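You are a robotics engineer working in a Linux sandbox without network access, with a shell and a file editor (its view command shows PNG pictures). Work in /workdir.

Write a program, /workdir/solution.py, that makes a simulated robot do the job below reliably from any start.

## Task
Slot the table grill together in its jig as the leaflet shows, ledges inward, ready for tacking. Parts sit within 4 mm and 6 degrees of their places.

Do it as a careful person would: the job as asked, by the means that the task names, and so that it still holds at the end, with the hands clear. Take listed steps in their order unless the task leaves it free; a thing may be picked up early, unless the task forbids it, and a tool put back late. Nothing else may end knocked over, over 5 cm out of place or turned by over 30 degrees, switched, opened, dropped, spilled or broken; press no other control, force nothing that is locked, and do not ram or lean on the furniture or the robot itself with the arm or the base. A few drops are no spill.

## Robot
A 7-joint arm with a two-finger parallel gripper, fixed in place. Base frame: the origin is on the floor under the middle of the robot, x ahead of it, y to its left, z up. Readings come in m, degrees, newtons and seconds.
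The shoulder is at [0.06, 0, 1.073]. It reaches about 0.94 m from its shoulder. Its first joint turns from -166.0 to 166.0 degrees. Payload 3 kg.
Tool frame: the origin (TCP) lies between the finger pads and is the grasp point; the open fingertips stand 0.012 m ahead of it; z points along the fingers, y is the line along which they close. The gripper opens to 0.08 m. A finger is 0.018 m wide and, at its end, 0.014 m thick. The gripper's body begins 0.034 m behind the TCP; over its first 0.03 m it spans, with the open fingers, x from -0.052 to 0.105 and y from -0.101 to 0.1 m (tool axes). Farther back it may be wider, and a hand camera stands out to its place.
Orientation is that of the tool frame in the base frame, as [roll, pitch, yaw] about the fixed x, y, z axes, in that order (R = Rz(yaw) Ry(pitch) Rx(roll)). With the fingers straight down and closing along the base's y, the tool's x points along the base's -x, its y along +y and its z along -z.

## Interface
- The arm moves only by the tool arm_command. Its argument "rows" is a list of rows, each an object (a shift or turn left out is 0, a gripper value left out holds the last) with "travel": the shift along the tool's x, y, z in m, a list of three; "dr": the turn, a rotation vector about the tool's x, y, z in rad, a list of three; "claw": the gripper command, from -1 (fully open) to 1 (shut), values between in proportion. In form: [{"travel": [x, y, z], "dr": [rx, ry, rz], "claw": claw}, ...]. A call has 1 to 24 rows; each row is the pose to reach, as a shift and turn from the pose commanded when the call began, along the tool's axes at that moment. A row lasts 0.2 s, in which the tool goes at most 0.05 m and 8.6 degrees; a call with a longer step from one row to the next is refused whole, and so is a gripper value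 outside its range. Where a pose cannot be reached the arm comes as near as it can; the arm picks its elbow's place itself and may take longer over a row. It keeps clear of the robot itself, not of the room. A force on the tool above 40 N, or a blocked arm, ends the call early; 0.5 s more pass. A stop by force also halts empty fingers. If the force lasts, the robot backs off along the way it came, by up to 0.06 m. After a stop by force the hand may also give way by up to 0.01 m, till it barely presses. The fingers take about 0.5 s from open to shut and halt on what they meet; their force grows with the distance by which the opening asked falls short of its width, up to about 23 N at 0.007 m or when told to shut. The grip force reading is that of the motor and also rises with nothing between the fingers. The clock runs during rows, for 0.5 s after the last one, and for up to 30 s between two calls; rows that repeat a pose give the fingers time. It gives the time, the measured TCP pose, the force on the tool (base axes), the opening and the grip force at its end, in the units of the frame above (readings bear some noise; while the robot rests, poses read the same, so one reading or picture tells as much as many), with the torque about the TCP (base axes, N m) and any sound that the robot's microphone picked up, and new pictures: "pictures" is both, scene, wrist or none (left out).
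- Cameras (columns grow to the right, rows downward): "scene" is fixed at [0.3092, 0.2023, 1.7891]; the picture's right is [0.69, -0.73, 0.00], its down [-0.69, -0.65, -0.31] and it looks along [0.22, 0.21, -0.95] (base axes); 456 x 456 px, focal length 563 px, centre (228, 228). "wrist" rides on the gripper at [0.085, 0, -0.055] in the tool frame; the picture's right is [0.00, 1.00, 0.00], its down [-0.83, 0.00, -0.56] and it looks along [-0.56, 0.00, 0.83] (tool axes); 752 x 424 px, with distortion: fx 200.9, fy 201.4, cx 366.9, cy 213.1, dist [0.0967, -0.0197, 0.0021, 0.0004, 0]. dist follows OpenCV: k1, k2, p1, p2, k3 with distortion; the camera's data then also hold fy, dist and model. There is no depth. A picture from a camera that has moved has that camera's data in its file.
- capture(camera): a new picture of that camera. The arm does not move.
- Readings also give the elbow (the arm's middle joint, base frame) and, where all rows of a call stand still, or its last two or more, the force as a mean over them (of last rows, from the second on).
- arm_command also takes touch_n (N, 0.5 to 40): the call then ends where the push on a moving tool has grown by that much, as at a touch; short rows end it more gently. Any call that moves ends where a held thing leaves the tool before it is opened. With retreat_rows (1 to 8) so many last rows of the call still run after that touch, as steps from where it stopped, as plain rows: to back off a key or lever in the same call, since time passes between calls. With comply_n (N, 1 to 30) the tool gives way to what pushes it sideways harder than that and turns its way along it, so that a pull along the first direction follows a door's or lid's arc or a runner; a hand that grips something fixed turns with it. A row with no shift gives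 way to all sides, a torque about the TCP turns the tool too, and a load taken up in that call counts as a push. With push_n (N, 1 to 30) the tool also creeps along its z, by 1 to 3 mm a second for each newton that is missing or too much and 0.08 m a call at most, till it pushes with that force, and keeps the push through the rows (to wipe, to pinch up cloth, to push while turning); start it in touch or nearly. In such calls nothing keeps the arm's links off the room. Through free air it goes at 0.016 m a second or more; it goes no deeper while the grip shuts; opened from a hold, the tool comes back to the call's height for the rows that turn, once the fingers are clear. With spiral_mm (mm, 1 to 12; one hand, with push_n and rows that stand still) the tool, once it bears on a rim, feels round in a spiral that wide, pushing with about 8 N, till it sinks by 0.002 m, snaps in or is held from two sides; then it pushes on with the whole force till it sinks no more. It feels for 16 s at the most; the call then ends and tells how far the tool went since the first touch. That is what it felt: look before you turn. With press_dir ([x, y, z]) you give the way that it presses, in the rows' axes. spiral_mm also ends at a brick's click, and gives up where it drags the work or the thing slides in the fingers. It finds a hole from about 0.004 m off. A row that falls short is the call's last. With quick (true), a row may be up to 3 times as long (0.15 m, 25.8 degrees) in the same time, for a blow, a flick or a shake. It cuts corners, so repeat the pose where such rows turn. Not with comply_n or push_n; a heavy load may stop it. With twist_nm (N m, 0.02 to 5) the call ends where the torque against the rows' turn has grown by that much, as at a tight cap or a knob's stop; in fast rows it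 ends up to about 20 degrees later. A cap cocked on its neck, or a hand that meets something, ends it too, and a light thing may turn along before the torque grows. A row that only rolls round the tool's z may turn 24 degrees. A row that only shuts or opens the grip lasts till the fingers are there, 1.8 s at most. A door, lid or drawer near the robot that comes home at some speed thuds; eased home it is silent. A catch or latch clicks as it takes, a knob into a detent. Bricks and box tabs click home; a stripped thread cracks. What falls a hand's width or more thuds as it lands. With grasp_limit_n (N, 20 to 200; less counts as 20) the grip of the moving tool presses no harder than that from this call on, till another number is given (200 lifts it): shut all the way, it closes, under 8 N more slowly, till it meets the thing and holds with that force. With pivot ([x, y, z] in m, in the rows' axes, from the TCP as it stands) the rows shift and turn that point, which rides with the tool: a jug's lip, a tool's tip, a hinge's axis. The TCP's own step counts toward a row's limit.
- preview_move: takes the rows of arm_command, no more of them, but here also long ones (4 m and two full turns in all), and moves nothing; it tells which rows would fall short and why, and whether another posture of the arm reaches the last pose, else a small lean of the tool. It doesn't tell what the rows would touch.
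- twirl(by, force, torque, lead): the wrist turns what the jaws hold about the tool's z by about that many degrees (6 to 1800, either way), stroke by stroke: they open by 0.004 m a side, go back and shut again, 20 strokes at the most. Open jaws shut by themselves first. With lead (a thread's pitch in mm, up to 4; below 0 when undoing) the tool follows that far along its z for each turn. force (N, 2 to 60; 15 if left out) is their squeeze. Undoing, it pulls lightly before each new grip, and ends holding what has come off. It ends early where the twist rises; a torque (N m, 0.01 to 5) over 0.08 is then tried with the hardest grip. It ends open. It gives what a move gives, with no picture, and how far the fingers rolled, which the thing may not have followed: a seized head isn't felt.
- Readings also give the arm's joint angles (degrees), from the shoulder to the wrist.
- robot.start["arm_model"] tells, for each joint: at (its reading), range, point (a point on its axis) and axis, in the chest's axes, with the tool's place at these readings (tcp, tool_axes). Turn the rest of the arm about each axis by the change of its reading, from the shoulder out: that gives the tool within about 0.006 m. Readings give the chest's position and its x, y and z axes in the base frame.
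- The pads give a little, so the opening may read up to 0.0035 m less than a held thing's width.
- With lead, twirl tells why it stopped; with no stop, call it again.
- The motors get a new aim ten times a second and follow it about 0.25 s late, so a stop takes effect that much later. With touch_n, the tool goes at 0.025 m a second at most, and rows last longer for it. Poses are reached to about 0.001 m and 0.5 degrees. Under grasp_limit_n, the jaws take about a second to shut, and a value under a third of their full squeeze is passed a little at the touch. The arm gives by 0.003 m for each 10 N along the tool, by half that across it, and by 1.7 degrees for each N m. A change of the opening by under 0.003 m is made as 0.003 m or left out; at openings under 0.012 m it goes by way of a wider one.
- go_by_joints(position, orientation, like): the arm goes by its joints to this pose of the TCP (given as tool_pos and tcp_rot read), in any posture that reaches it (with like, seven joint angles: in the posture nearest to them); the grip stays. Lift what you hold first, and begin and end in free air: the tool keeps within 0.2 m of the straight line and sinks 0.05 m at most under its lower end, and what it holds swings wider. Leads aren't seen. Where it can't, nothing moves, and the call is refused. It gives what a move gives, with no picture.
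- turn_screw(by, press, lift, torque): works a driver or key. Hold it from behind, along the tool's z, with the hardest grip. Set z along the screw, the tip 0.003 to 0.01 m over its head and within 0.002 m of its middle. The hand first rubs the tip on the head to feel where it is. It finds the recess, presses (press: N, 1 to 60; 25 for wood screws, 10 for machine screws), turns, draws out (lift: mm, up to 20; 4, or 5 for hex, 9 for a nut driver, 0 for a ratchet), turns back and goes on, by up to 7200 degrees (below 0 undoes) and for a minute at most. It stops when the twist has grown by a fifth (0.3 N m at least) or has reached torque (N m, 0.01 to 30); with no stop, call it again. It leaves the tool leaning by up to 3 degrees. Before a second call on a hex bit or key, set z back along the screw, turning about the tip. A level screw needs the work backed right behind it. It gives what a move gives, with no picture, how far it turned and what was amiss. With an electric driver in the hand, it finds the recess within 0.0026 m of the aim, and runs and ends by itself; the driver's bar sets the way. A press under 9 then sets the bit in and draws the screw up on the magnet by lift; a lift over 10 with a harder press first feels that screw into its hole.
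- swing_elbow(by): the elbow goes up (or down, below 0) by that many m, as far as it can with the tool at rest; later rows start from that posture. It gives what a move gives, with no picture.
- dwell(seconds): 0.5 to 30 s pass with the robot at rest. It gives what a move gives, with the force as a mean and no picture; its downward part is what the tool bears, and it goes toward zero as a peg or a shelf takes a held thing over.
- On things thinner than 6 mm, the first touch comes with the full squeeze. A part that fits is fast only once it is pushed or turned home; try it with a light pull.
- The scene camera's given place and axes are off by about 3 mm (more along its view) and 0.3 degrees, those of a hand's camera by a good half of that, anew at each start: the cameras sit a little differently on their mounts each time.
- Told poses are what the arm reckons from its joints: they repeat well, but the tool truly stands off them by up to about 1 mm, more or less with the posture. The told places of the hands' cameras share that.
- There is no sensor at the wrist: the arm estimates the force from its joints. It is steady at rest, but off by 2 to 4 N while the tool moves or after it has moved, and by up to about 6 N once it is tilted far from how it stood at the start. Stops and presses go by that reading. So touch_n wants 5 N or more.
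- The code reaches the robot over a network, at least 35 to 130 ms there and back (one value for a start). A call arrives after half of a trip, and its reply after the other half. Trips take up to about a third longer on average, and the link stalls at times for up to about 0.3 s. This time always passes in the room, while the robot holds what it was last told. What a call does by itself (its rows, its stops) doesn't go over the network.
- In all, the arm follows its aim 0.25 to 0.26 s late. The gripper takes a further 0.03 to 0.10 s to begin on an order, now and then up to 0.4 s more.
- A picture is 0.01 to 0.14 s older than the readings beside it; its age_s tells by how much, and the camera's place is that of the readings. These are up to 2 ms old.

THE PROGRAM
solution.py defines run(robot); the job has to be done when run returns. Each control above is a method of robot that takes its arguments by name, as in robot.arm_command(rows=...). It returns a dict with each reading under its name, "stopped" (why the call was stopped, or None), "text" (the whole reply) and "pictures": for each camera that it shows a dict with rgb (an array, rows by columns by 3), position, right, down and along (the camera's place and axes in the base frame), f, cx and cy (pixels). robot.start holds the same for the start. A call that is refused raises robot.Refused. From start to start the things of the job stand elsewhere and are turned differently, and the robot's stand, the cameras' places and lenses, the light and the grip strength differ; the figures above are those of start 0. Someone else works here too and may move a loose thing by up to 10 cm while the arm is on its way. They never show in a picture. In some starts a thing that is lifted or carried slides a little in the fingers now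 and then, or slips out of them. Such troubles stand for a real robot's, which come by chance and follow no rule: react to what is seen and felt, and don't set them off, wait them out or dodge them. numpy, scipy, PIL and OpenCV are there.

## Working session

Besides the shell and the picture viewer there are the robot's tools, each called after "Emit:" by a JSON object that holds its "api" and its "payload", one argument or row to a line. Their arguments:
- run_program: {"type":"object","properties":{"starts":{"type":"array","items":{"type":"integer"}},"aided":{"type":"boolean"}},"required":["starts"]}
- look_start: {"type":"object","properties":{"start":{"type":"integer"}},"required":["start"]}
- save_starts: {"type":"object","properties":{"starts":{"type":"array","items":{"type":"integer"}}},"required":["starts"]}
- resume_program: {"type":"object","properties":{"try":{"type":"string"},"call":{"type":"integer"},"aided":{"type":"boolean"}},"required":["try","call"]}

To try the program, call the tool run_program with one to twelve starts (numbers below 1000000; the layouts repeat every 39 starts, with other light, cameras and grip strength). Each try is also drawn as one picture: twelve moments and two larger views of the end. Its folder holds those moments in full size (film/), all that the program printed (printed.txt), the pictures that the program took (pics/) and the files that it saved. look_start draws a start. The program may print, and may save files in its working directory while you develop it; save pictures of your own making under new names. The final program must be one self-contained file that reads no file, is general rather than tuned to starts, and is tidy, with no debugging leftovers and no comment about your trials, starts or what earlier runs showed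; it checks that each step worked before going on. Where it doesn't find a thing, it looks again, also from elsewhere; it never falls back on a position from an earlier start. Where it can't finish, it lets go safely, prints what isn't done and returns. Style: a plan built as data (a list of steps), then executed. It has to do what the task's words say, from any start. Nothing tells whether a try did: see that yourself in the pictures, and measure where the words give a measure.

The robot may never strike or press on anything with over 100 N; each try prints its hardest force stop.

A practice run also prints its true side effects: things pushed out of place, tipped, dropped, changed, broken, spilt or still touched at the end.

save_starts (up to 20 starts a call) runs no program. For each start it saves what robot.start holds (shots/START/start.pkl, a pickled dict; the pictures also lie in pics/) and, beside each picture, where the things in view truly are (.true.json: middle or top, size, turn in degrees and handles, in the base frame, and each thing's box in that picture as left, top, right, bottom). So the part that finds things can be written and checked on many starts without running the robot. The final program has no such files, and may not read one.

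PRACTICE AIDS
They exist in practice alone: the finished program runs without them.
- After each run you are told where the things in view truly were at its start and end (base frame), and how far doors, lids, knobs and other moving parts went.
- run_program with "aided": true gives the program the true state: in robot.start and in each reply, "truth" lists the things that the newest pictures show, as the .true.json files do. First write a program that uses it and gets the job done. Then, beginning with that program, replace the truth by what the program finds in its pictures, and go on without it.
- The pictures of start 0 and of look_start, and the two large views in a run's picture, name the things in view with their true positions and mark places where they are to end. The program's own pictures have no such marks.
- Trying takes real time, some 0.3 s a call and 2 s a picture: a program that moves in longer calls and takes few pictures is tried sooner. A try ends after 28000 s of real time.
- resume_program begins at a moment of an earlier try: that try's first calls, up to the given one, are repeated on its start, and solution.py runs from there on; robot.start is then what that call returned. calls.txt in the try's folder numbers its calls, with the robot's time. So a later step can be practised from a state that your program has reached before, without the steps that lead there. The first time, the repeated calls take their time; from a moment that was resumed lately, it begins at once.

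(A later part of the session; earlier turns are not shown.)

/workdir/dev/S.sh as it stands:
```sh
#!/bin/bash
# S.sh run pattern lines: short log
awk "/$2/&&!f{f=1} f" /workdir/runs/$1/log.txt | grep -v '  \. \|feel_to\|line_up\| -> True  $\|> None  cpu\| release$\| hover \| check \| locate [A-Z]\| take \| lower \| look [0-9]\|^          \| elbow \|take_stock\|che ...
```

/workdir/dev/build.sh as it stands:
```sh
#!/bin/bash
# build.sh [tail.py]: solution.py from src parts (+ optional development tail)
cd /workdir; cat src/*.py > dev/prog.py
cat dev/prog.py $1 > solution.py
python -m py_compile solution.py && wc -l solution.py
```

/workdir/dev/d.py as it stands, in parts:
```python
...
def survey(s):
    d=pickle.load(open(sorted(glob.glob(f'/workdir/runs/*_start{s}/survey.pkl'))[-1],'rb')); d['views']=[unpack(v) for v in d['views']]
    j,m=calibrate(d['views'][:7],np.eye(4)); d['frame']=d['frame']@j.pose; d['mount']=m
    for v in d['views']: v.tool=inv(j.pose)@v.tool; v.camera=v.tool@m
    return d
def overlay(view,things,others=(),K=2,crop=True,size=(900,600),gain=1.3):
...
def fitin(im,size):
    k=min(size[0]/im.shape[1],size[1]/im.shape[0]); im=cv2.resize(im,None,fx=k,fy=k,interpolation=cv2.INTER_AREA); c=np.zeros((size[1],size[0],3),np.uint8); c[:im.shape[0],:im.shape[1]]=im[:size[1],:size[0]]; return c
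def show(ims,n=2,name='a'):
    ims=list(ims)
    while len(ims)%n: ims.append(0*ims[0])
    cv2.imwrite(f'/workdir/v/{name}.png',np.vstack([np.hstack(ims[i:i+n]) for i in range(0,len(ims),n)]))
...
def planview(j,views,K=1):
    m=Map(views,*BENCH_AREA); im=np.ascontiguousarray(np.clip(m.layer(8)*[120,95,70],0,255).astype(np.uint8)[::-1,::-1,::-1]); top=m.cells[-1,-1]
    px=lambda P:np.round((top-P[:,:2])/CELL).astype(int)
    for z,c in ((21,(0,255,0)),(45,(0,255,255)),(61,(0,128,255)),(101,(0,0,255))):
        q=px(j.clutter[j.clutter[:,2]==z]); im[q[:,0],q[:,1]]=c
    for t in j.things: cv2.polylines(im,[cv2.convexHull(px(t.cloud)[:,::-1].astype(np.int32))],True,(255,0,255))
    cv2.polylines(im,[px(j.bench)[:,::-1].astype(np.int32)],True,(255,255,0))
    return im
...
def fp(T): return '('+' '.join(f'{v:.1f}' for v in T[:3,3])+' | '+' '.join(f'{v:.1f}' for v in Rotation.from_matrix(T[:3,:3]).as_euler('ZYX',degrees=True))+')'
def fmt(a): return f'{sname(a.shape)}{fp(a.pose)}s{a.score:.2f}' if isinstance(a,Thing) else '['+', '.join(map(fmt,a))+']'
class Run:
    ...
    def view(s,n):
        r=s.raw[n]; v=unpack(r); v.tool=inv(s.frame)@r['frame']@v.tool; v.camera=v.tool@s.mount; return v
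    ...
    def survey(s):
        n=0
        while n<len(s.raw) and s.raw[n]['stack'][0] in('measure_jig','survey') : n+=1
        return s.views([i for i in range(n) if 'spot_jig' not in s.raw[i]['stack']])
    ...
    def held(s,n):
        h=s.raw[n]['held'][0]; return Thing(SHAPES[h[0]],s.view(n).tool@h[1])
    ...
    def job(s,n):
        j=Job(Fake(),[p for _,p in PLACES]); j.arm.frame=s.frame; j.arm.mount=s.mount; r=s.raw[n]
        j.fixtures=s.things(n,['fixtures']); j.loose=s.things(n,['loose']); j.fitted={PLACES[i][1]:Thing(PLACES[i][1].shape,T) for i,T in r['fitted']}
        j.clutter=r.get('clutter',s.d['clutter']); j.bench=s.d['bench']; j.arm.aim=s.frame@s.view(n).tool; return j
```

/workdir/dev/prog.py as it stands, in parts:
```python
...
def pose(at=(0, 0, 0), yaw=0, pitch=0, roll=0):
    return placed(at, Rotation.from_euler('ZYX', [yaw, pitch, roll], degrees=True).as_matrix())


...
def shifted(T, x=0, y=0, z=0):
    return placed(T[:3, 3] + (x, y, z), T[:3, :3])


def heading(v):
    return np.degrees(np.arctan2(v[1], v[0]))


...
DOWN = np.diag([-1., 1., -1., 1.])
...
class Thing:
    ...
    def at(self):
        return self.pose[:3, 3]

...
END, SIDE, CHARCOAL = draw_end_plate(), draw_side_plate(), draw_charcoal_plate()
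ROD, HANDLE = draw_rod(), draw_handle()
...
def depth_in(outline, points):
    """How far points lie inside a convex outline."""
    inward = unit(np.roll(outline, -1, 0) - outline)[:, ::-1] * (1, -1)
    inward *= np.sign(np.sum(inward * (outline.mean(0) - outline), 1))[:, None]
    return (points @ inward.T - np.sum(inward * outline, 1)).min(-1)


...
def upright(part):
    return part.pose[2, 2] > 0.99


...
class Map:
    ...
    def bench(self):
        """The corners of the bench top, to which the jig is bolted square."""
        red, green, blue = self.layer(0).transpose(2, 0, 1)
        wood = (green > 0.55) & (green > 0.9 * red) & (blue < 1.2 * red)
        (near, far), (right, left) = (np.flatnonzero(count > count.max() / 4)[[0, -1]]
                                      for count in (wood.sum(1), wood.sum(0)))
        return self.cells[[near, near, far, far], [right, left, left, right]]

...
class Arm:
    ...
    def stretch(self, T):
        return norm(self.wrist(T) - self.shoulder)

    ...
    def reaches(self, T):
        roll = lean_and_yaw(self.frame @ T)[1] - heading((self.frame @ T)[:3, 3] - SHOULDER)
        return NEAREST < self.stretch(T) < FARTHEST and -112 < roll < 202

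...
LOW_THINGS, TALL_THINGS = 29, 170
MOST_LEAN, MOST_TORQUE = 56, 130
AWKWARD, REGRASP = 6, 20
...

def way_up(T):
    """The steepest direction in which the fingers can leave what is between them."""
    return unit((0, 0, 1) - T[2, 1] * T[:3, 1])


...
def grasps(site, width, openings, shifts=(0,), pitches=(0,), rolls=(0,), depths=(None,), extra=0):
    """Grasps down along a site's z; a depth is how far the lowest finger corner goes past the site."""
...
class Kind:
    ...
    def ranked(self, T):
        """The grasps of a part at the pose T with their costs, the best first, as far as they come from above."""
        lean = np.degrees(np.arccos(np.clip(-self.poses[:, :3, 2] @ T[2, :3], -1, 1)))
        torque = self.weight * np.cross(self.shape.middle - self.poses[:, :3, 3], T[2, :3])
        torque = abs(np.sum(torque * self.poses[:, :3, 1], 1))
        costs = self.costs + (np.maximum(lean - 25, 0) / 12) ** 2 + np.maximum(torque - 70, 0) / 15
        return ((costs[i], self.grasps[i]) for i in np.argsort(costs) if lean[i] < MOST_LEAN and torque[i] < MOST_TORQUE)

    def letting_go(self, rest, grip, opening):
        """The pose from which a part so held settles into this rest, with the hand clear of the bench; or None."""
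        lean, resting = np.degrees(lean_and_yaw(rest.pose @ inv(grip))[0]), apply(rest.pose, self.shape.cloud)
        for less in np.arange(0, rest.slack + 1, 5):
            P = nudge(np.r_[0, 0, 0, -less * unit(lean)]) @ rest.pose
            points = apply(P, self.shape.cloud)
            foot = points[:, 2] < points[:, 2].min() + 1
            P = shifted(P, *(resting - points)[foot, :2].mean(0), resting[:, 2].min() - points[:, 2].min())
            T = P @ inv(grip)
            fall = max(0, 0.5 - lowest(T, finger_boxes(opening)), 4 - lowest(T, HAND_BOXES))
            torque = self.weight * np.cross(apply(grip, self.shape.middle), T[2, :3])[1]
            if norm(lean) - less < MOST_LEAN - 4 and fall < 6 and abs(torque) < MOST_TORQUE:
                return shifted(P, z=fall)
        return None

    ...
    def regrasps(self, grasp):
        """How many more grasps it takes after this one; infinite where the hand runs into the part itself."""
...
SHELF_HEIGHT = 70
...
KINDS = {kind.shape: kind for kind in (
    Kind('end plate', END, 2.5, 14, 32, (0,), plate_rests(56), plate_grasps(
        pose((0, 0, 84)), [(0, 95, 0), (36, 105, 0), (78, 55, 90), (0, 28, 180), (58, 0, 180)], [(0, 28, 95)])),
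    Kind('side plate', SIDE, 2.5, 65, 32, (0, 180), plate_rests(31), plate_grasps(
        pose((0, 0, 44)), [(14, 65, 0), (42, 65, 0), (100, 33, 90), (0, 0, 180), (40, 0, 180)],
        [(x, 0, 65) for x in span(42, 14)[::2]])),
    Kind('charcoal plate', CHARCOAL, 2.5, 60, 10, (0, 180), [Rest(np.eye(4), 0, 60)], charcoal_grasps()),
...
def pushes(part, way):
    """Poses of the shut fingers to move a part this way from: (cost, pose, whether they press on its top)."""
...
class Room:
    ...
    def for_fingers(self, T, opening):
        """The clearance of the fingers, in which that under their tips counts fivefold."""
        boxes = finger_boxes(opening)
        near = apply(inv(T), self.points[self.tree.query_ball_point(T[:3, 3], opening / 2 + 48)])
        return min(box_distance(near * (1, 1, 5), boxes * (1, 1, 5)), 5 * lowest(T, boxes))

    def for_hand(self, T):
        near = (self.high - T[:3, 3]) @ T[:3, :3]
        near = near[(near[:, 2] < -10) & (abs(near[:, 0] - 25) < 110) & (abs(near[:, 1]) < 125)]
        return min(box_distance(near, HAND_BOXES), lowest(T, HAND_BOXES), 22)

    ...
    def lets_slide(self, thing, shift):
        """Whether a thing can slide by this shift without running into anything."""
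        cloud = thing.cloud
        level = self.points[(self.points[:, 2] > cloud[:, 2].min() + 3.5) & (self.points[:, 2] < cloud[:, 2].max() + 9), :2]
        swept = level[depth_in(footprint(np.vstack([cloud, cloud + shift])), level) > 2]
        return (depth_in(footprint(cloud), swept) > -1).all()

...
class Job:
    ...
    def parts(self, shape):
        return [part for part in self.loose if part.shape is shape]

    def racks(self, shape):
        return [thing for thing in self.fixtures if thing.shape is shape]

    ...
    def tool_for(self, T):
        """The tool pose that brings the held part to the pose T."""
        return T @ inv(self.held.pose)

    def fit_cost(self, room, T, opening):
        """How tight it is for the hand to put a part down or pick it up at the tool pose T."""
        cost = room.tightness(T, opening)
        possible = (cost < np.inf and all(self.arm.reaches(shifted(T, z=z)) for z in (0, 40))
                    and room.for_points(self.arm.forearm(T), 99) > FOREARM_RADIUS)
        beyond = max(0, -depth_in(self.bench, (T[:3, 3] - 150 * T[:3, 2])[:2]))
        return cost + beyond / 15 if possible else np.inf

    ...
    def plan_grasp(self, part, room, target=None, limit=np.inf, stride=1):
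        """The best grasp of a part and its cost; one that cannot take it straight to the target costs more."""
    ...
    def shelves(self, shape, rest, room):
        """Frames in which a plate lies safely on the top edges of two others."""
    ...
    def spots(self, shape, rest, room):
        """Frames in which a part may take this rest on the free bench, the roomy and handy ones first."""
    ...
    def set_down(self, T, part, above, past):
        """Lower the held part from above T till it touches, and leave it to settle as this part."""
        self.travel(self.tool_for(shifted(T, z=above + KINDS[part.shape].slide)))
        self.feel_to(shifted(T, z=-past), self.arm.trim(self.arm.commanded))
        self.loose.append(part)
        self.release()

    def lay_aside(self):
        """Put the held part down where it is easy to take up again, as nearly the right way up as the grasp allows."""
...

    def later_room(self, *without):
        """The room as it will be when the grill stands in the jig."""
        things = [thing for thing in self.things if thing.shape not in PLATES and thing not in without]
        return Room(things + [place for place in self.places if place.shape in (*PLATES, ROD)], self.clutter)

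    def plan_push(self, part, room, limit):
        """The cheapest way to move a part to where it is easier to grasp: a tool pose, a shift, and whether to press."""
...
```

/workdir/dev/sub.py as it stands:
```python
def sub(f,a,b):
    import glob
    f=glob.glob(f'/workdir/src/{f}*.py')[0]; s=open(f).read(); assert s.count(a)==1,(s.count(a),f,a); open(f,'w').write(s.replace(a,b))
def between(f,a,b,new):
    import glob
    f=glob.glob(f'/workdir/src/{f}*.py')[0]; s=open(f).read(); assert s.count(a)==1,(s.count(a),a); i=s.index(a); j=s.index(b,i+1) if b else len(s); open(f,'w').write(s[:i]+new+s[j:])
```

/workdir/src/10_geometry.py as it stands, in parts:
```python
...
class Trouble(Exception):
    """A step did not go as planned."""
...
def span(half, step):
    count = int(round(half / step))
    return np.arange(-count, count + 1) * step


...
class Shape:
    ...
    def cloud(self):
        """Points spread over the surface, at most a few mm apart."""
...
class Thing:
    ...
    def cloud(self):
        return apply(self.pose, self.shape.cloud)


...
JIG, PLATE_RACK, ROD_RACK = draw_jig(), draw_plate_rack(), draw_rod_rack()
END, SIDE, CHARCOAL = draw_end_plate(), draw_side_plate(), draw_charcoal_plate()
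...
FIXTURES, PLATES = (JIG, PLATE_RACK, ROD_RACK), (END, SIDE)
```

```bash
cd /workdir/dev; cat > b_.py <<'E'
from d import *
r=Run('023_start21'); n=len(r.raw)-1; j=r.job(n); print(r.raw[n]['stack']); print(fmt(j.things))
part=[t for t in j.parts(END) if not upright(t)][0]
g,c=j.plan_grasp(part,j.room(part)); print(fmt(part),'w',g.width,round(c),fp(g.pose@DOWN))
j.loose.remove(part); j.grasp=g; j.held=Thing(END,g.grip)
room=j.room(); kind=KINDS[END]
for rest in kind.rests:
    T=kind.letting_go(rest,j.held.pose,g.width+6); print(rest.regrasps, T is not None and fp(T))
    if T is not None and rest.regrasps==1:
        for F in j.shelves(END,rest,room):
            later=j.room(*filter(upright,j.parts(END)))
            print(fp(F),j.fit_cost(room,j.tool_for(shifted(F@T,z=5)),g.width+6),j.plan_grasp(Thing(END,F@rest.pose),later)[1])
E
python b_.py | head -50; cd ..; dev/S.sh 023_start20 DROP 16; dev/S.sh 023_start29 clear_jig 16
```

```text
['fit', 'take', 'locate']
[JIG(0.0 0.0 0.0 | 0.0 0.0 0.0)s0.00, PLATE_RACK(-20.2 228.8 0.0 | 0.0 0.0 0.0)s0.00, ROD_RACK(-124.9 -235.2 0.1 | 0.0 -0.0 0.1)s0.00, END(-0.1 -79.9 9.1 | -0.2 0.1 -3.2)s0.00, SIDE(-20.3 254.3 6.8 | 0.0 -0.0 -0.1)s0.00, SIDE(-20.4 297.4 7.1 | 0.0 -0.0 0.1)s0.00, ROD(-125.5 -194.3 20.0 | -0.2 0.2 0.0)s0.00, ROD(-125.8 -234.0 19.9 | -0.4 0.1 -0.0)s0.00, ROD(-124.8 -274.3 19.8 | -0.2 0.1 0.0)s0.00, ROD(-225.6 -115.0 5.1 | 90.9 -0.1 0.0)s0.00, ROD(116.4 -334.7 5.0 | 165.0 -0.0 0.0)s0.00, HANDLE(-180.0 0.1 0.1 | 0.0 -0.0 -0.0)s0.00, HANDLE(-206.9 231.2 0.1 | -41.3 0.0 -0.2)s0.00, CHARCOAL(46.4 -228.2 -0.5 | 174.7 0.4 0.0)s0.00, END(-22.4 96.7 30.7 | 175.5 -0.1 -100.9)s0.00]
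END(-22.4 96.7 30.7 | 175.5 -0.1 -100.9)s0.00 w 67 35 (0.5 -4.6 60.9 | 10.0 0.0 100.0)
0 False
1 (0.0 -56.0 71.5 | 0.0 0.0 -90.0)
(-20.4 279.8 2.2 | 0.0 0.0 0.0) inf 18.943662647271324
(-20.4 283.8 2.2 | 0.0 0.0 0.0) inf 19.210329298499122
(-20.4 287.8 2.2 | 0.0 0.0 0.0) inf 16.01232821984607
(-8.4 279.8 2.2 | 0.0 0.0 0.0) inf 18.943934872468365
(-8.4 283.8 2.2 | 0.0 0.0 0.0) inf 19.21060152369617
(-8.4 287.8 2.2 | 0.0 0.0 0.0) inf 16.04235626136397
(-32.4 279.8 2.2 | 0.0 0.0 0.0) inf 18.94339042207428
(-32.4 283.8 2.2 | 0.0 0.0 0.0) inf 19.210057073302078
(-32.4 287.8 2.2 | 0.0 0.0 0.0) inf 15.968158357068106
(-20.4 271.8 2.2 | -180.0 0.0 0.0) inf 15.753084454187784
(-20.4 267.8 2.2 | -180.0 0.0 0.0) inf 14.926864966454012
(-20.4 263.8 2.2 | -180.0 0.0 0.0) inf 11.981391059027773
(-32.4 271.8 2.2 | -180.0 0.0 0.0) inf 15.094366309715284
(-32.4 267.8 2.2 | -180.0 0.0 0.0) inf 14.882745216075612
(-32.4 263.8 2.2 | -180.0 0.0 0.0) inf 11.981391059027773
(-8.4 271.8 2.2 | -180.0 0.0 0.0) inf 15.117449667435716
(-8.4 267.8 2.2 | -180.0 0.0 0.0) inf 14.951666009566473
(-8.4 263.8 2.2 | -180.0 0.0 0.0) inf 11.981391059027773
1 False
2 (-1.3 -56.0 8.9 | 0.0 -5.0 -90.0)
2 False
315 DROP ['SIDE', 1] (-35 178 126 | 90 0 0)
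369 strays SIDE [-37 169.6] [SIDE(-45 190 9 | -89 0 -90)s0.71, SIDE(-45 190 9 | -89 0 -90)s0.71]
470 strays SIDE [-45. 190.3] [SIDE(-45 190 9 | -89 0 -90)s0.70, SIDE(19 190 9 | -89 0 90)s0.36]
562 strays SIDE [-45. 190.2] [SIDE(-45 190 9 | -89 0 -90)s0.70, SIDE(19 190 9 | -89 0 90)s0.36]
652 strays SIDE [-45 190.3] [SIDE(-45 190 9 | -89 0 -90)s0.72, SIDE(19 190 9 | -89 0 90)s0.36]
745 strays SIDE [-45. 190.2] [SIDE(-45 190 9 | -89 0 -90)s0.70, SIDE(19 190 9 | -89 0 90)s0.35]
836 strays SIDE [-45 190.2] [SIDE(-45 190 9 | -89 0 -90)s0.72, SIDE(19 190 9 | -89 0 90)s0.36]
927 strays SIDE [-44 190.2] [SIDE(-45 190 9 | 90 0 90)s0.72, SIDE(19 190 9 | -89 0 90)s0.37]
1023 strays SIDE [-45 190.3] [SIDE(-45 190 9 | -89 0 -90)s0.71, SIDE(19 190 9 | -89 0 90)s0.36]
1114 strays SIDE [-45. 190.4] [SIDE(-45 190 9 | -89 0 -90)s0.72, SIDE(-45 190 9 | -89 0 -90)s0.72]
1205 strays SIDE [-45. 190.2] [SIDE(-45 190 9 | 90 0 90)s0.71, SIDE(19 190 9 | -89 0 90)s0.37]
1297 strays SIDE [-45. 190.5] [SIDE(-45 190 9 | -89 0 -90)s0.71, SIDE(-45 190 9 | 90 0 90)s0.71]
1389 strays SIDE [-45 190.2] [SIDE(-45 190 9 | -89 0 -90)s0.72, SIDE(-45 190 9 | 90 0 90)s0.72]
1480 strays SIDE [-45. 190.2] [SIDE(-45 190 9 | -89 0 -90)s0.72, SIDE(19 190 9 | -89 0 90)s0.36]
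1573 strays SIDE [-45 190.3] [SIDE(-45 190 9 | 90 0 90)s0.70, SIDE(19 190 9 | -89 0 90)s0.35]
1573 withdraw
72 clear_jig
108 pick ROD(18 5 12 | 108 0 -0)s0.99 G(0 0 9 | 0 0 0) o22 w9 a0 c2.8
121 put ROD(-125 -195 20 | 0 0 0)s0.00 8
129 read_grip -> None ROD(0 0 6 | 180 0 180)s0.00 true-seen [0 0 1. ] tilt 1 
228 clear_jig
338 clear_jig
446 clear_jig
556 clear_jig
661 clear_jig
764 clear_jig
874 clear_jig
984 clear_jig
1095 withdraw
```

View /workdir/runs/023_start20/film.png

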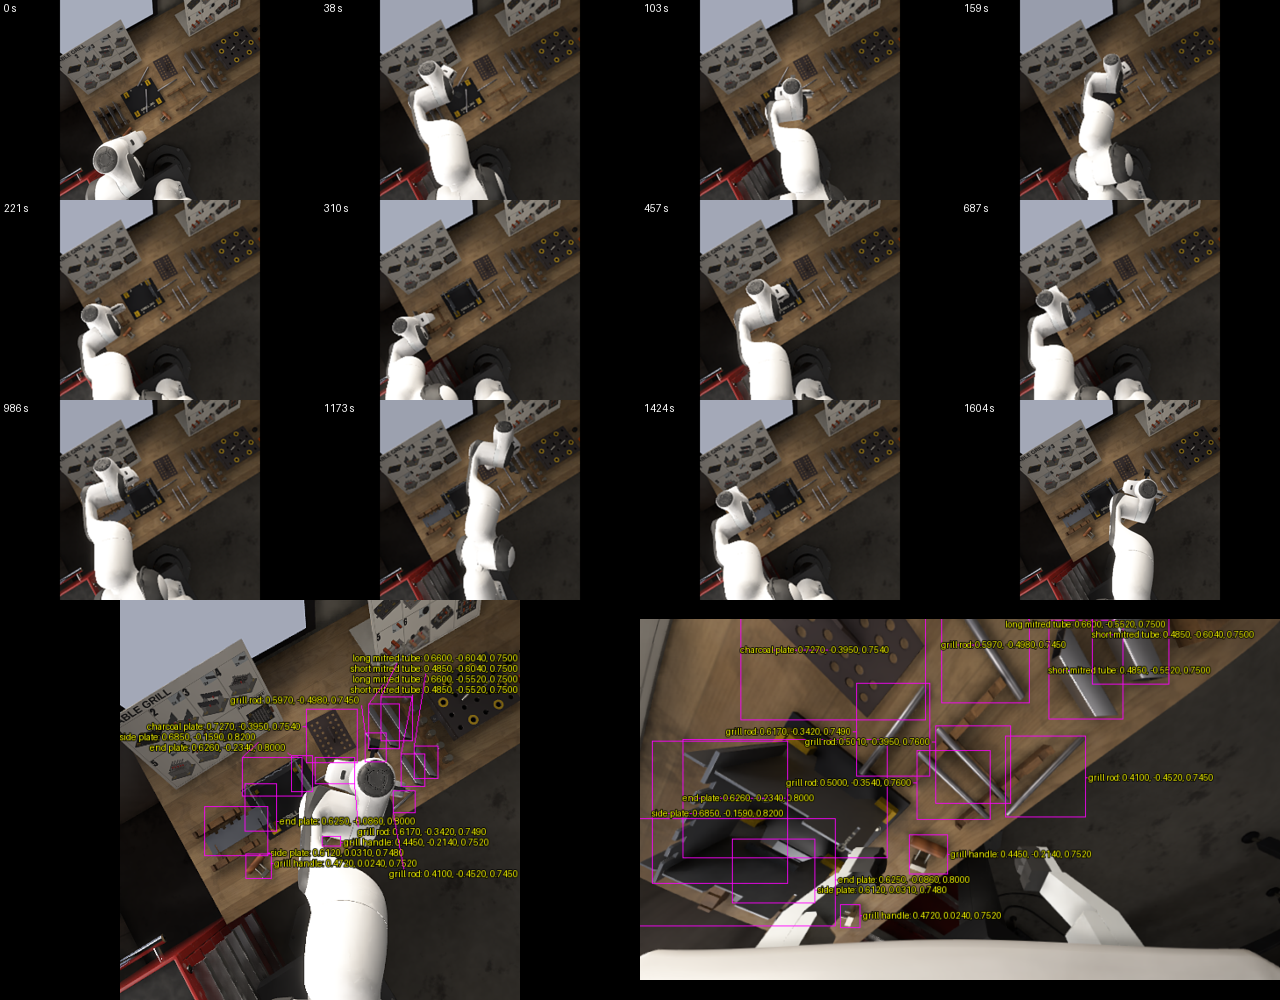

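```bash
cd /workdir; sed -n '/^JIG = /,$p' src/10_geometry.py; cd dev; cat > b_.py <<'E'
from d import *
r=Run('023_start20'); n=[i for i,x in enumerate(r.raw) if 'locate' in x['stack']][-1]; j=r.job(n); print(fmt(j.things))
part=j.parts(SIDE)[0]; room=j.room(part)
show([overlay(r.view(k),[part,j.racks(PLATE_RACK)[0]],size=(640,420)) for k in (n-1,n)])
print(part.cloud.min(0),part.cloud.max(0))
for turn in range(0,360,90):
    way=pose(yaw=turn)[:3,0]; print(turn,[room.lets_slide(part,l*way) for l in (8,15,30,50,80,120,170)])
E
python b_.py
```

```text
[JIG(0.0 0.0 0.0 | 0.0 0.0 0.0)s0.00, PLATE_RACK(-20.3 228.6 0.0 | 0.0 0.0 0.0)s0.00, ROD_RACK(-125.0 -234.4 0.4 | -0.0 -0.2 0.1)s0.00, END(0.0 -80.0 8.0 | 0.0 0.0 0.0)s0.00, END(0.0 80.0 8.0 | 180.0 0.0 0.0)s0.00, SIDE(61.1 -0.5 49.0 | 90.1 -0.1 -0.3)s0.00, ROD(-126.0 -193.1 20.5 | -0.2 0.1 0.0)s0.00, ROD(-124.7 -234.2 20.2 | -0.2 0.1 0.0)s0.00, ROD(-7.8 -182.2 10.6 | 91.8 -3.4 0.0)s0.00, ROD(-214.8 -290.9 5.2 | 100.0 0.2 0.0)s0.00, ROD(-27.5 -337.3 5.2 | -0.9 0.1 -0.0)s0.00, HANDLE(-176.9 176.9 0.5 | 17.9 -0.1 0.1)s0.00, HANDLE(-186.6 -30.8 0.3 | -73.4 0.0 -0.1)s0.00, CHARCOAL(101.2 -235.1 -0.4 | 176.6 0.3 -0.0)s0.00, SIDE(-45.3 190.5 9.8 | -89.6 -0.0 -90.0)s0.00]
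[-45.95  90.53   8.35] [ 20.4  290.94  11.35]
0 [np.True_, np.False_, np.False_, np.False_, np.False_, np.False_, np.False_]
90 [np.True_, np.True_, np.True_, np.True_, np.True_, np.True_, np.True_]
180 [np.True_, np.False_, np.False_, np.False_, np.False_, np.False_, np.False_]
270 [np.True_, np.False_, np.False_, np.False_, np.False_, np.False_, np.False_]
```

View /workdir/v/a.png

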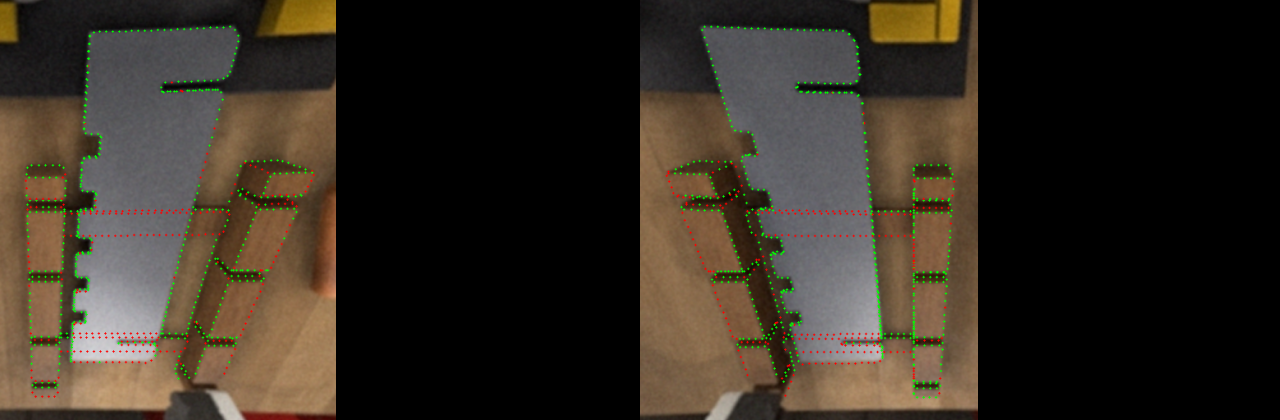

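```bash
cd /workdir/dev; cat > b_.py <<'E'
from d import *
ims=[]
for run in ('023_start29','020_start28','020_start7'):
    r=Run(run); ns=[i for i,x in enumerate(r.raw) if 'locate' in x['stack']]
    j=r.job(ns[-1]); print(run,fmt(j.parts(ROD)),j.bench.round().tolist())
    sv=r.survey(); j0=r.job(len(sv)+2); im=planview(j0,sv); ims.append(fitin(im,(640,410)))
    ims.append(fitin(cv2.convertScaleAbs(r.view(ns[-1]).rgb[:,:,::-1],alpha=1.4),(640,410)))
show(ims)
E
python b_.py
```

```text
023_start29 [ROD(-125.0 -193.9 20.1 | -0.0 -0.1 -0.0)s0.00, ROD(-125.0 -234.3 20.0 | -0.1 0.1 -0.0)s0.00, ROD(-125.0 -274.2 19.9 | -0.1 0.1 0.0)s0.00, ROD(-125.0 -314.2 19.8 | -0.1 0.0 0.0)s0.00, ROD(122.9 -59.1 5.5 | 105.4 -0.0 0.0)s0.00] [[-250.0, -550.0], [-250.0, 358.0], [280.0, 358.0], [280.0, -550.0]]
020_start28 [ROD(-113.7 -131.6 5.6 | 105.7 0.5 0.0)s0.00, ROD(-125.3 -314.3 19.4 | -0.2 0.1 0.0)s0.00, ROD(-166.7 -232.4 18.8 | 2.8 7.1 -0.0)s0.00, ROD(-142.2 -361.8 5.3 | 165.4 -0.3 0.0)s0.00, ROD(104.2 126.5 8.4 | 95.9 0.8 0.0)s0.00] [[-252.0, -550.0], [-252.0, 360.0], [280.0, 360.0], [280.0, -550.0]]
020_start7 [ROD(-123.5 -193.9 20.0 | -0.5 -0.0 0.0)s0.00, ROD(17.2 -357.6 5.4 | 169.3 -0.3 0.0)s0.00, ROD(-143.0 -305.8 8.1 | 72.0 -2.3 -0.0)s0.00, ROD(-125.0 -234.0 19.9 | -0.1 -0.1 -0.0)s0.00, ROD(-100.5 -410.3 6.5 | 0.2 -1.1 -0.0)s0.00] [[-250.0, -550.0], [-250.0, 360.0], [280.0, 360.0], [280.0, -550.0]]
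```

View /workdir/v/a.png

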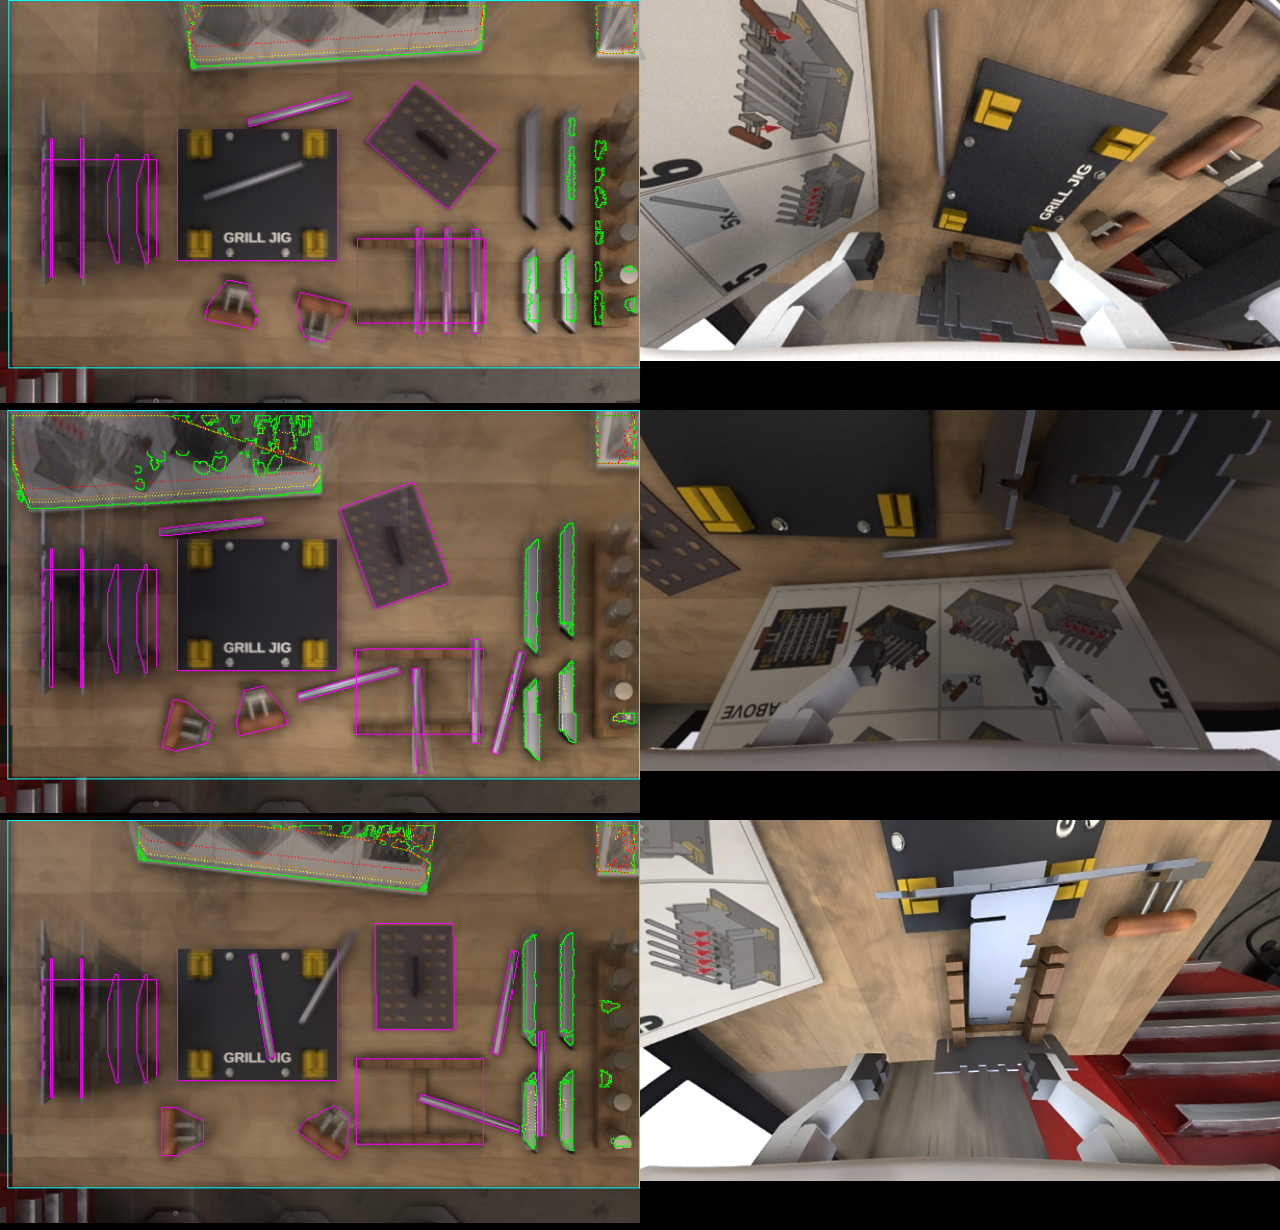

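```bash
cd /workdir; grep -n 'RACK\|SLITS' src/10_geometry.py; grep -n -A7 '^PLATE_RACK\|^END \|^END=\|^SIDE\|^END_\|^JIG' src/10_geometry.py | head -70; cd dev; cat > b_.py <<'E'
from d import *
r=Run('023_start21'); n=len(r.raw)-1; j=r.job(n)
part=[t for t in j.parts(END) if not upright(t)][0]
g,c=j.plan_grasp(part,j.room(part)); print(fmt(part),'w',g.width,round(c),fp(g.pose@DOWN))
j.loose.remove(part); j.grasp=g; j.held=Thing(END,g.grip)
room=j.room(); kind=KINDS[END]
rest=kind.rests[1]; T=kind.letting_go(rest,j.held.pose,g.width+6)
for F in j.shelves(END,rest,room):
    P=j.tool_for(shifted(F@T,z=5))
    print(fp(F),fp(P@DOWN),room.for_fingers(P,73),room.for_hand(P),j.arm.reaches(P),j.arm.stretch(P))
E
python b_.py
```

```text
207:SLITS = (-68.5, -25.5, 25.5, 68.5)
261:    rail = [(-82.5, 0), (-82.5, 28)] + [(at + y, z) for at in SLITS for y, z in slit] + [(82.5, 28), (82.5, 0)]
280:JIG, PLATE_RACK, ROD_RACK = draw_jig(), draw_plate_rack(), draw_rod_rack()
283:FIXTURES, PLATES = (JIG, PLATE_RACK, ROD_RACK), (END, SIDE)
280:JIG, PLATE_RACK, ROD_RACK = draw_jig(), draw_plate_rack(), draw_rod_rack()
281-END, SIDE, CHARCOAL = draw_end_plate(), draw_side_plate(), draw_charcoal_plate()
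282-ROD, HANDLE = draw_rod(), draw_handle()
283-FIXTURES, PLATES = (JIG, PLATE_RACK, ROD_RACK), (END, SIDE)
284-
285-
END(-22.4 96.7 30.7 | 175.5 -0.1 -100.9)s0.00 w 67 35 (0.5 -4.6 60.9 | 10.0 0.0 100.0)
(-20.4 279.8 2.2 | 0.0 0.0 0.0) (-19.8 285.3 83.3 | 0.0 9.9 0.0) -1.8786430170708357 22 True 473.88241050603324
(-20.4 283.8 2.2 | 0.0 0.0 0.0) (-19.8 289.3 83.3 | 0.0 9.9 0.0) -1.8786430170708357 22 True 475.14722710607214
(-20.4 287.8 2.2 | 0.0 0.0 0.0) (-19.8 293.3 83.3 | 0.0 9.9 0.0) -1.8786430170708357 22 True 476.4375438969386
(-8.4 279.8 2.2 | 0.0 0.0 0.0) (-7.8 285.3 83.3 | 0.0 9.9 0.0) -6.743637394218936 22 True 485.2626583691183
(-8.4 283.8 2.2 | 0.0 0.0 0.0) (-7.8 289.3 83.3 | 0.0 9.9 0.0) -6.743637394218936 22 True 486.50240105757615
(-8.4 287.8 2.2 | 0.0 0.0 0.0) (-7.8 293.3 83.3 | 0.0 9.9 0.0) -6.743637394218936 22 True 487.76725063168806
(-32.4 279.8 2.2 | 0.0 0.0 0.0) (-31.8 285.3 83.3 | 0.0 9.9 0.0) -6.485201590255528 22 True 462.52879267977886
(-32.4 283.8 2.2 | 0.0 0.0 0.0) (-31.8 289.3 83.3 | 0.0 9.9 0.0) -6.485201590255528 22 True 463.8196560420855
(-32.4 287.8 2.2 | 0.0 0.0 0.0) (-31.8 293.3 83.3 | 0.0 9.9 0.0) -6.485201590255528 22 True 465.13642089639046
(-20.4 271.8 2.2 | -180.0 0.0 0.0) (-20.9 266.3 83.3 | -180.0 9.9 0.0) -1.6872151906203694 22 True 403.17904737247443
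(-20.4 267.8 2.2 | -180.0 0.0 0.0) (-20.9 262.3 83.3 | -180.0 9.9 0.0) -1.6872151906203667 22 True 401.9268405480248
(-20.4 263.8 2.2 | -180.0 0.0 0.0) (-20.9 258.3 83.3 | -180.0 9.9 0.0) -1.6872151906203676 22 True 400.70396835969115
(-32.4 271.8 2.2 | -180.0 0.0 0.0) (-32.9 266.3 83.3 | -180.0 9.9 0.0) -6.623714948811784 22 True 391.96145034505986
(-32.4 267.8 2.2 | -180.0 0.0 0.0) (-32.9 262.3 83.3 | -180.0 9.9 0.0) -6.6237149488117915 22 True 390.6804851353149
(-32.4 263.8 2.2 | -180.0 0.0 0.0) (-32.9 258.3 83.3 | -180.0 9.9 0.0) -6.623714948811784 22 True 389.429390638468
(-8.4 271.8 2.2 | -180.0 0.0 0.0) (-8.9 266.3 83.3 | -180.0 9.9 0.0) -6.289140573372441 22 True 414.4334909196915
(-8.4 267.8 2.2 | -180.0 0.0 0.0) (-8.9 262.3 83.3 | -180.0 9.9 0.0) -6.289140573372443 22 True 413.20888455732046
(-8.4 263.8 2.2 | -180.0 0.0 0.0) (-8.9 258.3 83.3 | -180.0 9.9 0.0) -6.289140573372441 22 True 412.0130901239645
```

```bash
cd /workdir; sed -n 204,279p src/10_geometry.py
```

```text
# ---------------------------------------------------------------- the drawings

SLITS = (-68.5, -25.5, 25.5, 68.5)


def mirrored(half):
    return half + [(-x, z) for x, z in half[::-1]]


def draw_jig():
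    shape = Shape().box((-95, 95), (-115, 115), (0, 8))
    for x, y in itertools.product((1, -1), (80, -80)):
        for side in (1, -1):
            jaw = [(14, 8), (1.75, 8), (1.75, 19), (3.75, 22), (14, 22)]
            shape.prism([(y + side * a, z) for a, z in jaw], 'yz', (x * 52.4, x * 78.4))
        stop = [(87.9, 8), (78.4, 8), (78.4, 19), (80.4, 22), (87.9, 22)]
        shape.prism([(x * a, z) for a, z in stop], 'xz', (y - 14, y + 14))
        shape.box((x * 77, x * 89), (y / 2 - 6, y / 2 + 6), (8, 14), False)
    return shape


def draw_end_plate():
    half = [(30, 28), (46, 0), (75.5, 0), (78, 2.5), (78, 105), (63.8, 105), (61.8, 102), (61.8, 70),
            (58.2, 70), (58.2, 102), (56.2, 105), (17, 105), (15.5, 103.5), (15.5, 95)]
    return Shape(creases=True).prism(mirrored(half), 'xz', (-1.5, 1.5)).box((-35, 35), (1.5, 13.5), (42, 45))


def draw_side_plate():
    half = [(76.2, 0), (78.2, 3), (78.2, 30), (81.8, 30), (81.8, 3), (83.8, 0), (96, 0), (100, 4), (100, 65)]
    notch = [(6.4, 65), (5.4, 63), (5.4, 56)]
    half += [(at + x, z) for at in (56, 28) for x, z in mirrored(notch)] + notch
    return Shape(creases=True).prism(mirrored(half), 'xz', (-1.5, 1.5))


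def draw_charcoal_plate():
    shape = Shape().box((-76.3, 76.3), (-56.3, 56.3), (0, 3))
    for x, y in itertools.product(span(59.1, 19.7), (-39.6, -19.8, 19.8, 39.6)):
        shape.ring((x, y), -4.2, 'xy', 3)
    return shape.prism(mirrored([(28, 3), (23, 28)]), 'xz', (-2, 2))


def draw_rod():
    shape = Shape().cylinder((0, 0), 5, 'yz', (-75, 75))
    return shape.ring((0, 0), 4.6, 'yz', -75, -1).ring((0, 0), 4.6, 'yz', 75)


def draw_handle():
    shape = Shape(creases=True).prism(mirrored([(1.75, 14), (1.75, 2), (3.25, 0), (6, 0), (6, 24)]), 'xz', (-15, 15))
    shape.cylinder((44, 11), 11, 'xz', (-35, 35))
    for side in (1, -1):
        shape.cylinder((side * 10, 12), 2.5, 'yz', (6, 33)).ring((44, 11), 10, 'xz', side * 35, side)
    return shape


def draw_plate_rack():
    slit = [(-3.6, 28), (-1.9, 25), (-1.9, 6), (1.9, 6), (1.9, 25), (3.6, 28)]
    rail = [(-82.5, 0), (-82.5, 28)] + [(at + y, z) for at in SLITS for y, z in slit] + [(82.5, 28), (82.5, 0)]
    shape = Shape(creases=True).prism(rail, 'yz', (50, 70)).prism(rail, 'yz', (-70, -50))
    return shape.box((-50, 50), (-56, -42), (0, 5)).box((-50, 50), (42, 56), (0, 5))


def draw_rod_rack():
    notches = [(at + y, z) for at in span(80, 40) for y, z in ((-6.5, 20), (-6.5, 15), (6.5, 15), (6.5, 20))]
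    rail = [(-91.5, 0), (-91.5, 20)] + notches + [(91.5, 20), (91.5, 0)]
    return Shape().prism(rail, 'yz', (49, 61)).prism(rail, 'yz', (-61, -49)).box((-49, 49), (-10, 10), (0, 8))


def draw_fingers(gap):
    shape = Shape()
    finger = [(-1, 13), (16, 13), (17, -8), (32, -24), (34, -40), (10, -40), (7, -12), (-1, -12)]
    for side in (1, -1):
        shape.prism([(side * (gap / 2 + y), z) for y, z in finger], 'yz', (-11, 11), False)
    return shape
```

```bash
cd /workdir/dev; cat > a1_.py <<'E'
from sub import *
sub('50','MOST_LEAN, MOST_TORQUE = 56, 130','MOST_LEAN = 56')
sub('50','''def way_up(T):''','''def most_torque(opening):
    """The torque that the pads hold about their closing line; more on the edges of a plate than on its faces."""
    return 190 if opening > 60 else 130


def way_up(T):''')
sub('50','''        return ((costs[i], self.grasps[i]) for i in np.argsort(costs) if lean[i] < MOST_LEAN and torque[i] < MOST_TORQUE)''',
'''        return ((costs[i], self.grasps[i]) for i in np.argsort(costs)
                if lean[i] < MOST_LEAN and torque[i] < most_torque(self.grasps[i].opening))''')
sub('50','abs(torque) < MOST_TORQUE','abs(torque) < most_torque(opening)')
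sub('50','span(42, 14)[::2]','span(70, 28)')
between('60','''        for rest in kind.rests:
            T, best = kind.letting_go''','''    def later_room''','''        for rest in kind.rests[shape in PLATES:]:
            T, best = kind.letting_go(rest, self.held.pose, opening), None
            least = 24 + REGRASP * (rest.regrasps - (shape in PLATES))
            frames, lift = (self.shelves, 12) if rest.pose[2, 3] > SHELF_HEIGHT else (self.spots, 5)
            for F in () if T is None else frames(shape, rest, room):
                cost = self.fit_cost(room, self.tool_for(shifted(F @ T, z=lift)), opening) / 2
                cost += self.plan_grasp(Thing(shape, F @ rest.pose), later, limit=least - cost)[1]
                if cost < least - 0.5:
                    best, least = F, cost
            if best is not None:
                return self.set_down(best @ T, Thing(shape, best @ rest.pose), 12, 3)
        raise Trouble(f'there is no place to lay the {kind.name} aside')

''')
E
python a1_.py; grep -n 'def span' -A4 ../src/10_geometry.py; ./build.sh; cat > b_.py <<'E'
from d import *
print(span(70,28),span(42,14)[::2])
r=Run('023_start21'); n=len(r.raw)-1; j=r.job(n)
part=[t for t in j.parts(END) if not upright(t)][0]
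g,c=j.plan_grasp(part,j.room(part)); print(fmt(part),'w',g.width,round(c),fp(g.pose@DOWN))
j.loose.remove(part); j.grasp=g; j.held=Thing(END,g.grip)
j.set_down=lambda T,p,*a: print(fp(T),fmt(p))
j.lay_aside()
room=j.room(); kind=KINDS[END]; rest=kind.rests[3]; T=kind.letting_go(rest,j.held.pose,73)
for F in list(j.spots(END,rest,room))[:8]:
    print(fp(F),j.fit_cost(room,j.tool_for(shifted(F@T,z=5)),73),j.plan_grasp(Thing(END,F@rest.pose),room)[1])
r=Run('023_start20'); n=[i for i,x in enumerate(r.raw) if 'locate' in x['stack']][-1]; j=r.job(n)
part=j.parts(SIDE)[0]; room=j.room(part)
g,c=j.plan_grasp(part,room); print(c,g and fp(part.pose@g.pose@DOWN))
t0=time.time(); p=j.plan_push(part,room,c); print(p and (fp(p[0]@DOWN),p[1:]),time.time()-t0)
E
python b_.py
```

```text
64:def span(half, step):
65-    count = int(round(half / step))
66-    return np.arange(-count, count + 1) * step
67-
68-
2209 solution.py
[-56 -28   0  28  56] [-42 -14  14  42]
END(-22.4 96.7 30.7 | 175.5 -0.1 -100.9)s0.00 w 67 35 (0.5 -4.6 60.9 | 10.0 0.0 100.0)
(-20.4 319.8 73.7 | -180.0 0.0 -90.0) END(-20.4 319.8 73.7 | -180.0 0.0 -90.0)s0.00
inf None
None 4.058164596557617
```

```bash
cd /workdir/dev; python - <<'E'
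from sub import *
sub('50','span(70, 28)','range(-70, 71, 28)')
E
./build.sh; cat > b_.py <<'E'
from d import *
for run in ('023_start20','020_start7'):
    r=Run(run); n=[i for i,x in enumerate(r.raw) if 'locate' in x['stack']][-1]; j=r.job(n)
    part=[p for p in j.parts(SIDE) if not upright(p)][0]; room=j.room(part); print(fmt(part))
    g,c=j.plan_grasp(part,room); print(c,g and fp(part.pose@g.pose@DOWN))
    t0=time.time(); p=j.plan_push(part,room,c); print(p and (fp(p[0]@DOWN),p[1:]),time.time()-t0)
    k=0
    for c,g in KINDS[SIDE].ranked(part.pose):
        T=part.pose@g.pose
        if abs(g.site[0,3])>60 and k<6 and T[1,3]<190: k+=1; print(round(c),fp(T@DOWN),g.opening,room.for_fingers(T,g.opening),room.for_hand(T),KINDS[SIDE].regrasps(g))
E
python b_.py
```

```text
2209 solution.py
SIDE(-45.3 190.5 9.8 | -89.6 -0.0 -90.0)s0.00
44.19152116225159 (-12.3 124.4 21.6 | -89.6 -20.0 0.0)
None 4.253586292266846
18 (-12.3 120.7 16.1 | -89.6 -0.0 0.0) 80 -3.6079674640104713 -15.78533466462455 1
18 (-12.3 120.7 16.1 | 90.4 0.0 -0.0) 80 -3.6079674640104713 -4.984672409597962 1
19 (-12.3 121.8 17.5 | -89.6 -10.0 0.0) 80 -4.2715974999079975 -5.097937236540702 1
19 (-12.3 120.7 19.2 | -89.6 -0.0 0.0) 80 -3.6079674640104713 -15.765010523841681 1
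19 (-12.6 120.7 14.4 | -89.6 -0.0 5.0) 80 -13.074328756397335 -15.814422195245236 1
19 (-12.0 120.7 14.4 | -89.6 -0.0 -5.0) 80 -13.074208853449507 -15.750289347702868 1
SIDE(19.9 158.3 58.4 | 86.2 33.7 -94.0)s0.00
13.71162146500284 (-35.4 154.1 61.4 | -58.3 -30.6 34.6)
None 0.5839111804962158
7 (-18.1 82.9 107.4 | 178.4 3.3 -36.2) 16 -8.872611230164622 21.97060594907407 2
7 (-18.1 82.9 107.4 | -1.6 -3.3 36.2) 16 -8.872611230164624 21.970605949074084 2
8 (-20.2 82.7 107.5 | -169.1 -5.1 -36.4) 16 -8.970507101553395 19.451407380173492 2
8 (-20.2 82.7 107.5 | 10.9 5.1 36.4) 16 -8.97050710155339 19.451407380173492 2
8 (-18.0 85.1 107.8 | 178.4 3.3 -26.2) 20.16580753730952 -8.804997148070662 22 2
8 (-18.0 85.1 107.8 | -1.6 -3.3 26.2) 20.16580753730952 -8.804997148070662 22 2
```

```bash
cd /workdir/dev; cat > a1_.py <<'E'
from sub import *
between('60','''        best, turns = None, [heading(part.pose[:3, 0])''','''                effort = 3''','''        best, along = None, heading(part.pose[:3, 0])
        turns = [turn for turn in range(0, 360, 45) if part.shape is not ROD or 4 < abs((turn - along + 90) % 180 - 90) < 22]
        for turn in [along, along + 90, along + 180, along + 270, *turns]:
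            way = pose(yaw=turn)[:3, 0]
            holds = sorted(pushes(part, way), key=lambda hold: hold[0])
            for length in (30, 50, 80, 110, 140, 180, 230):
                goal, stroke = Thing(part.shape, shifted(part.pose, *length * way)), min(length, 60) * way
                if not room.lets_slide(part, length * way) or depth_in(self.bench, goal.cloud[:, :2]).min() < 5:
                    break
''')
E
python a1_.py; ./build.sh; cat > b_.py <<'E'
from d import *
def trial(run,sel,n=None):
    r=Run(run); sv=r.survey(); j=r.job(n or len(sv)+2)
    part=min(j.parts(ROD),key=lambda p:norm(p.at[:2]-sel)); print(run,fmt(part))
    for k in range(5):
        room=j.room(part); g,c=j.plan_grasp(part,room); print('  grasp',round(c,1),g and fp(part.pose@g.pose@DOWN))
        if c<=7: break
        t0=time.time(); p=j.plan_push(part,room,c); print('  push',p and (fp(p[0]@DOWN),p[1:]),round(time.time()-t0))
        if not p: break
        part.pose=shifted(part.pose,*p[1])
trial('023_start29',(123,-59)); trial('020_start28',(115,60)); trial('020_start7',(-100,-410))
E
python b_.py
```

```text
2210 solution.py
023_start29 ROD(122.8 -59.5 5.5 | 105.2 0.4 0.0)s0.00
  grasp inf None
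  push ('(125.2 -121.8 16.3 | -0.0 -20.0 -0.0)', (array([ 0., 60.,  0.]), False)) 32
  grasp inf None
  push ('(127.3 -61.8 15.3 | -0.0 -10.0 0.0)', (array([ 0., 60.,  0.]), False)) 25
  grasp inf None
  push ('(127.3 -1.8 15.3 | -0.0 -10.0 0.0)', (array([ 0., 50.,  0.]), False)) 6
  grasp 3.7 (113.8 143.8 14.5 | 105.2 -9.6 0.0)
020_start28 ROD(112.2 66.6 5.9 | 96.4 0.7 0.0)s0.00
  grasp inf None
  push ('(109.0 94.8 22.7 | -0.0 0.0 0.0)', (array([ -0., -60.,   0.]), True)) 72
  grasp inf None
  push ('(112.3 5.5 23.1 | -0.0 0.0 0.0)', (array([ -0., -60.,   0.]), True)) 49
  grasp 10.8 (120.3 -126.7 17.7 | -83.6 9.3 0.0)
  push None 12
020_start7 ROD(-99.7 -409.9 8.6 | 0.1 2.7 0.0)s0.00
  grasp 2.5 (-63.4 -409.9 14.7 | 0.1 2.7 0.0)
```

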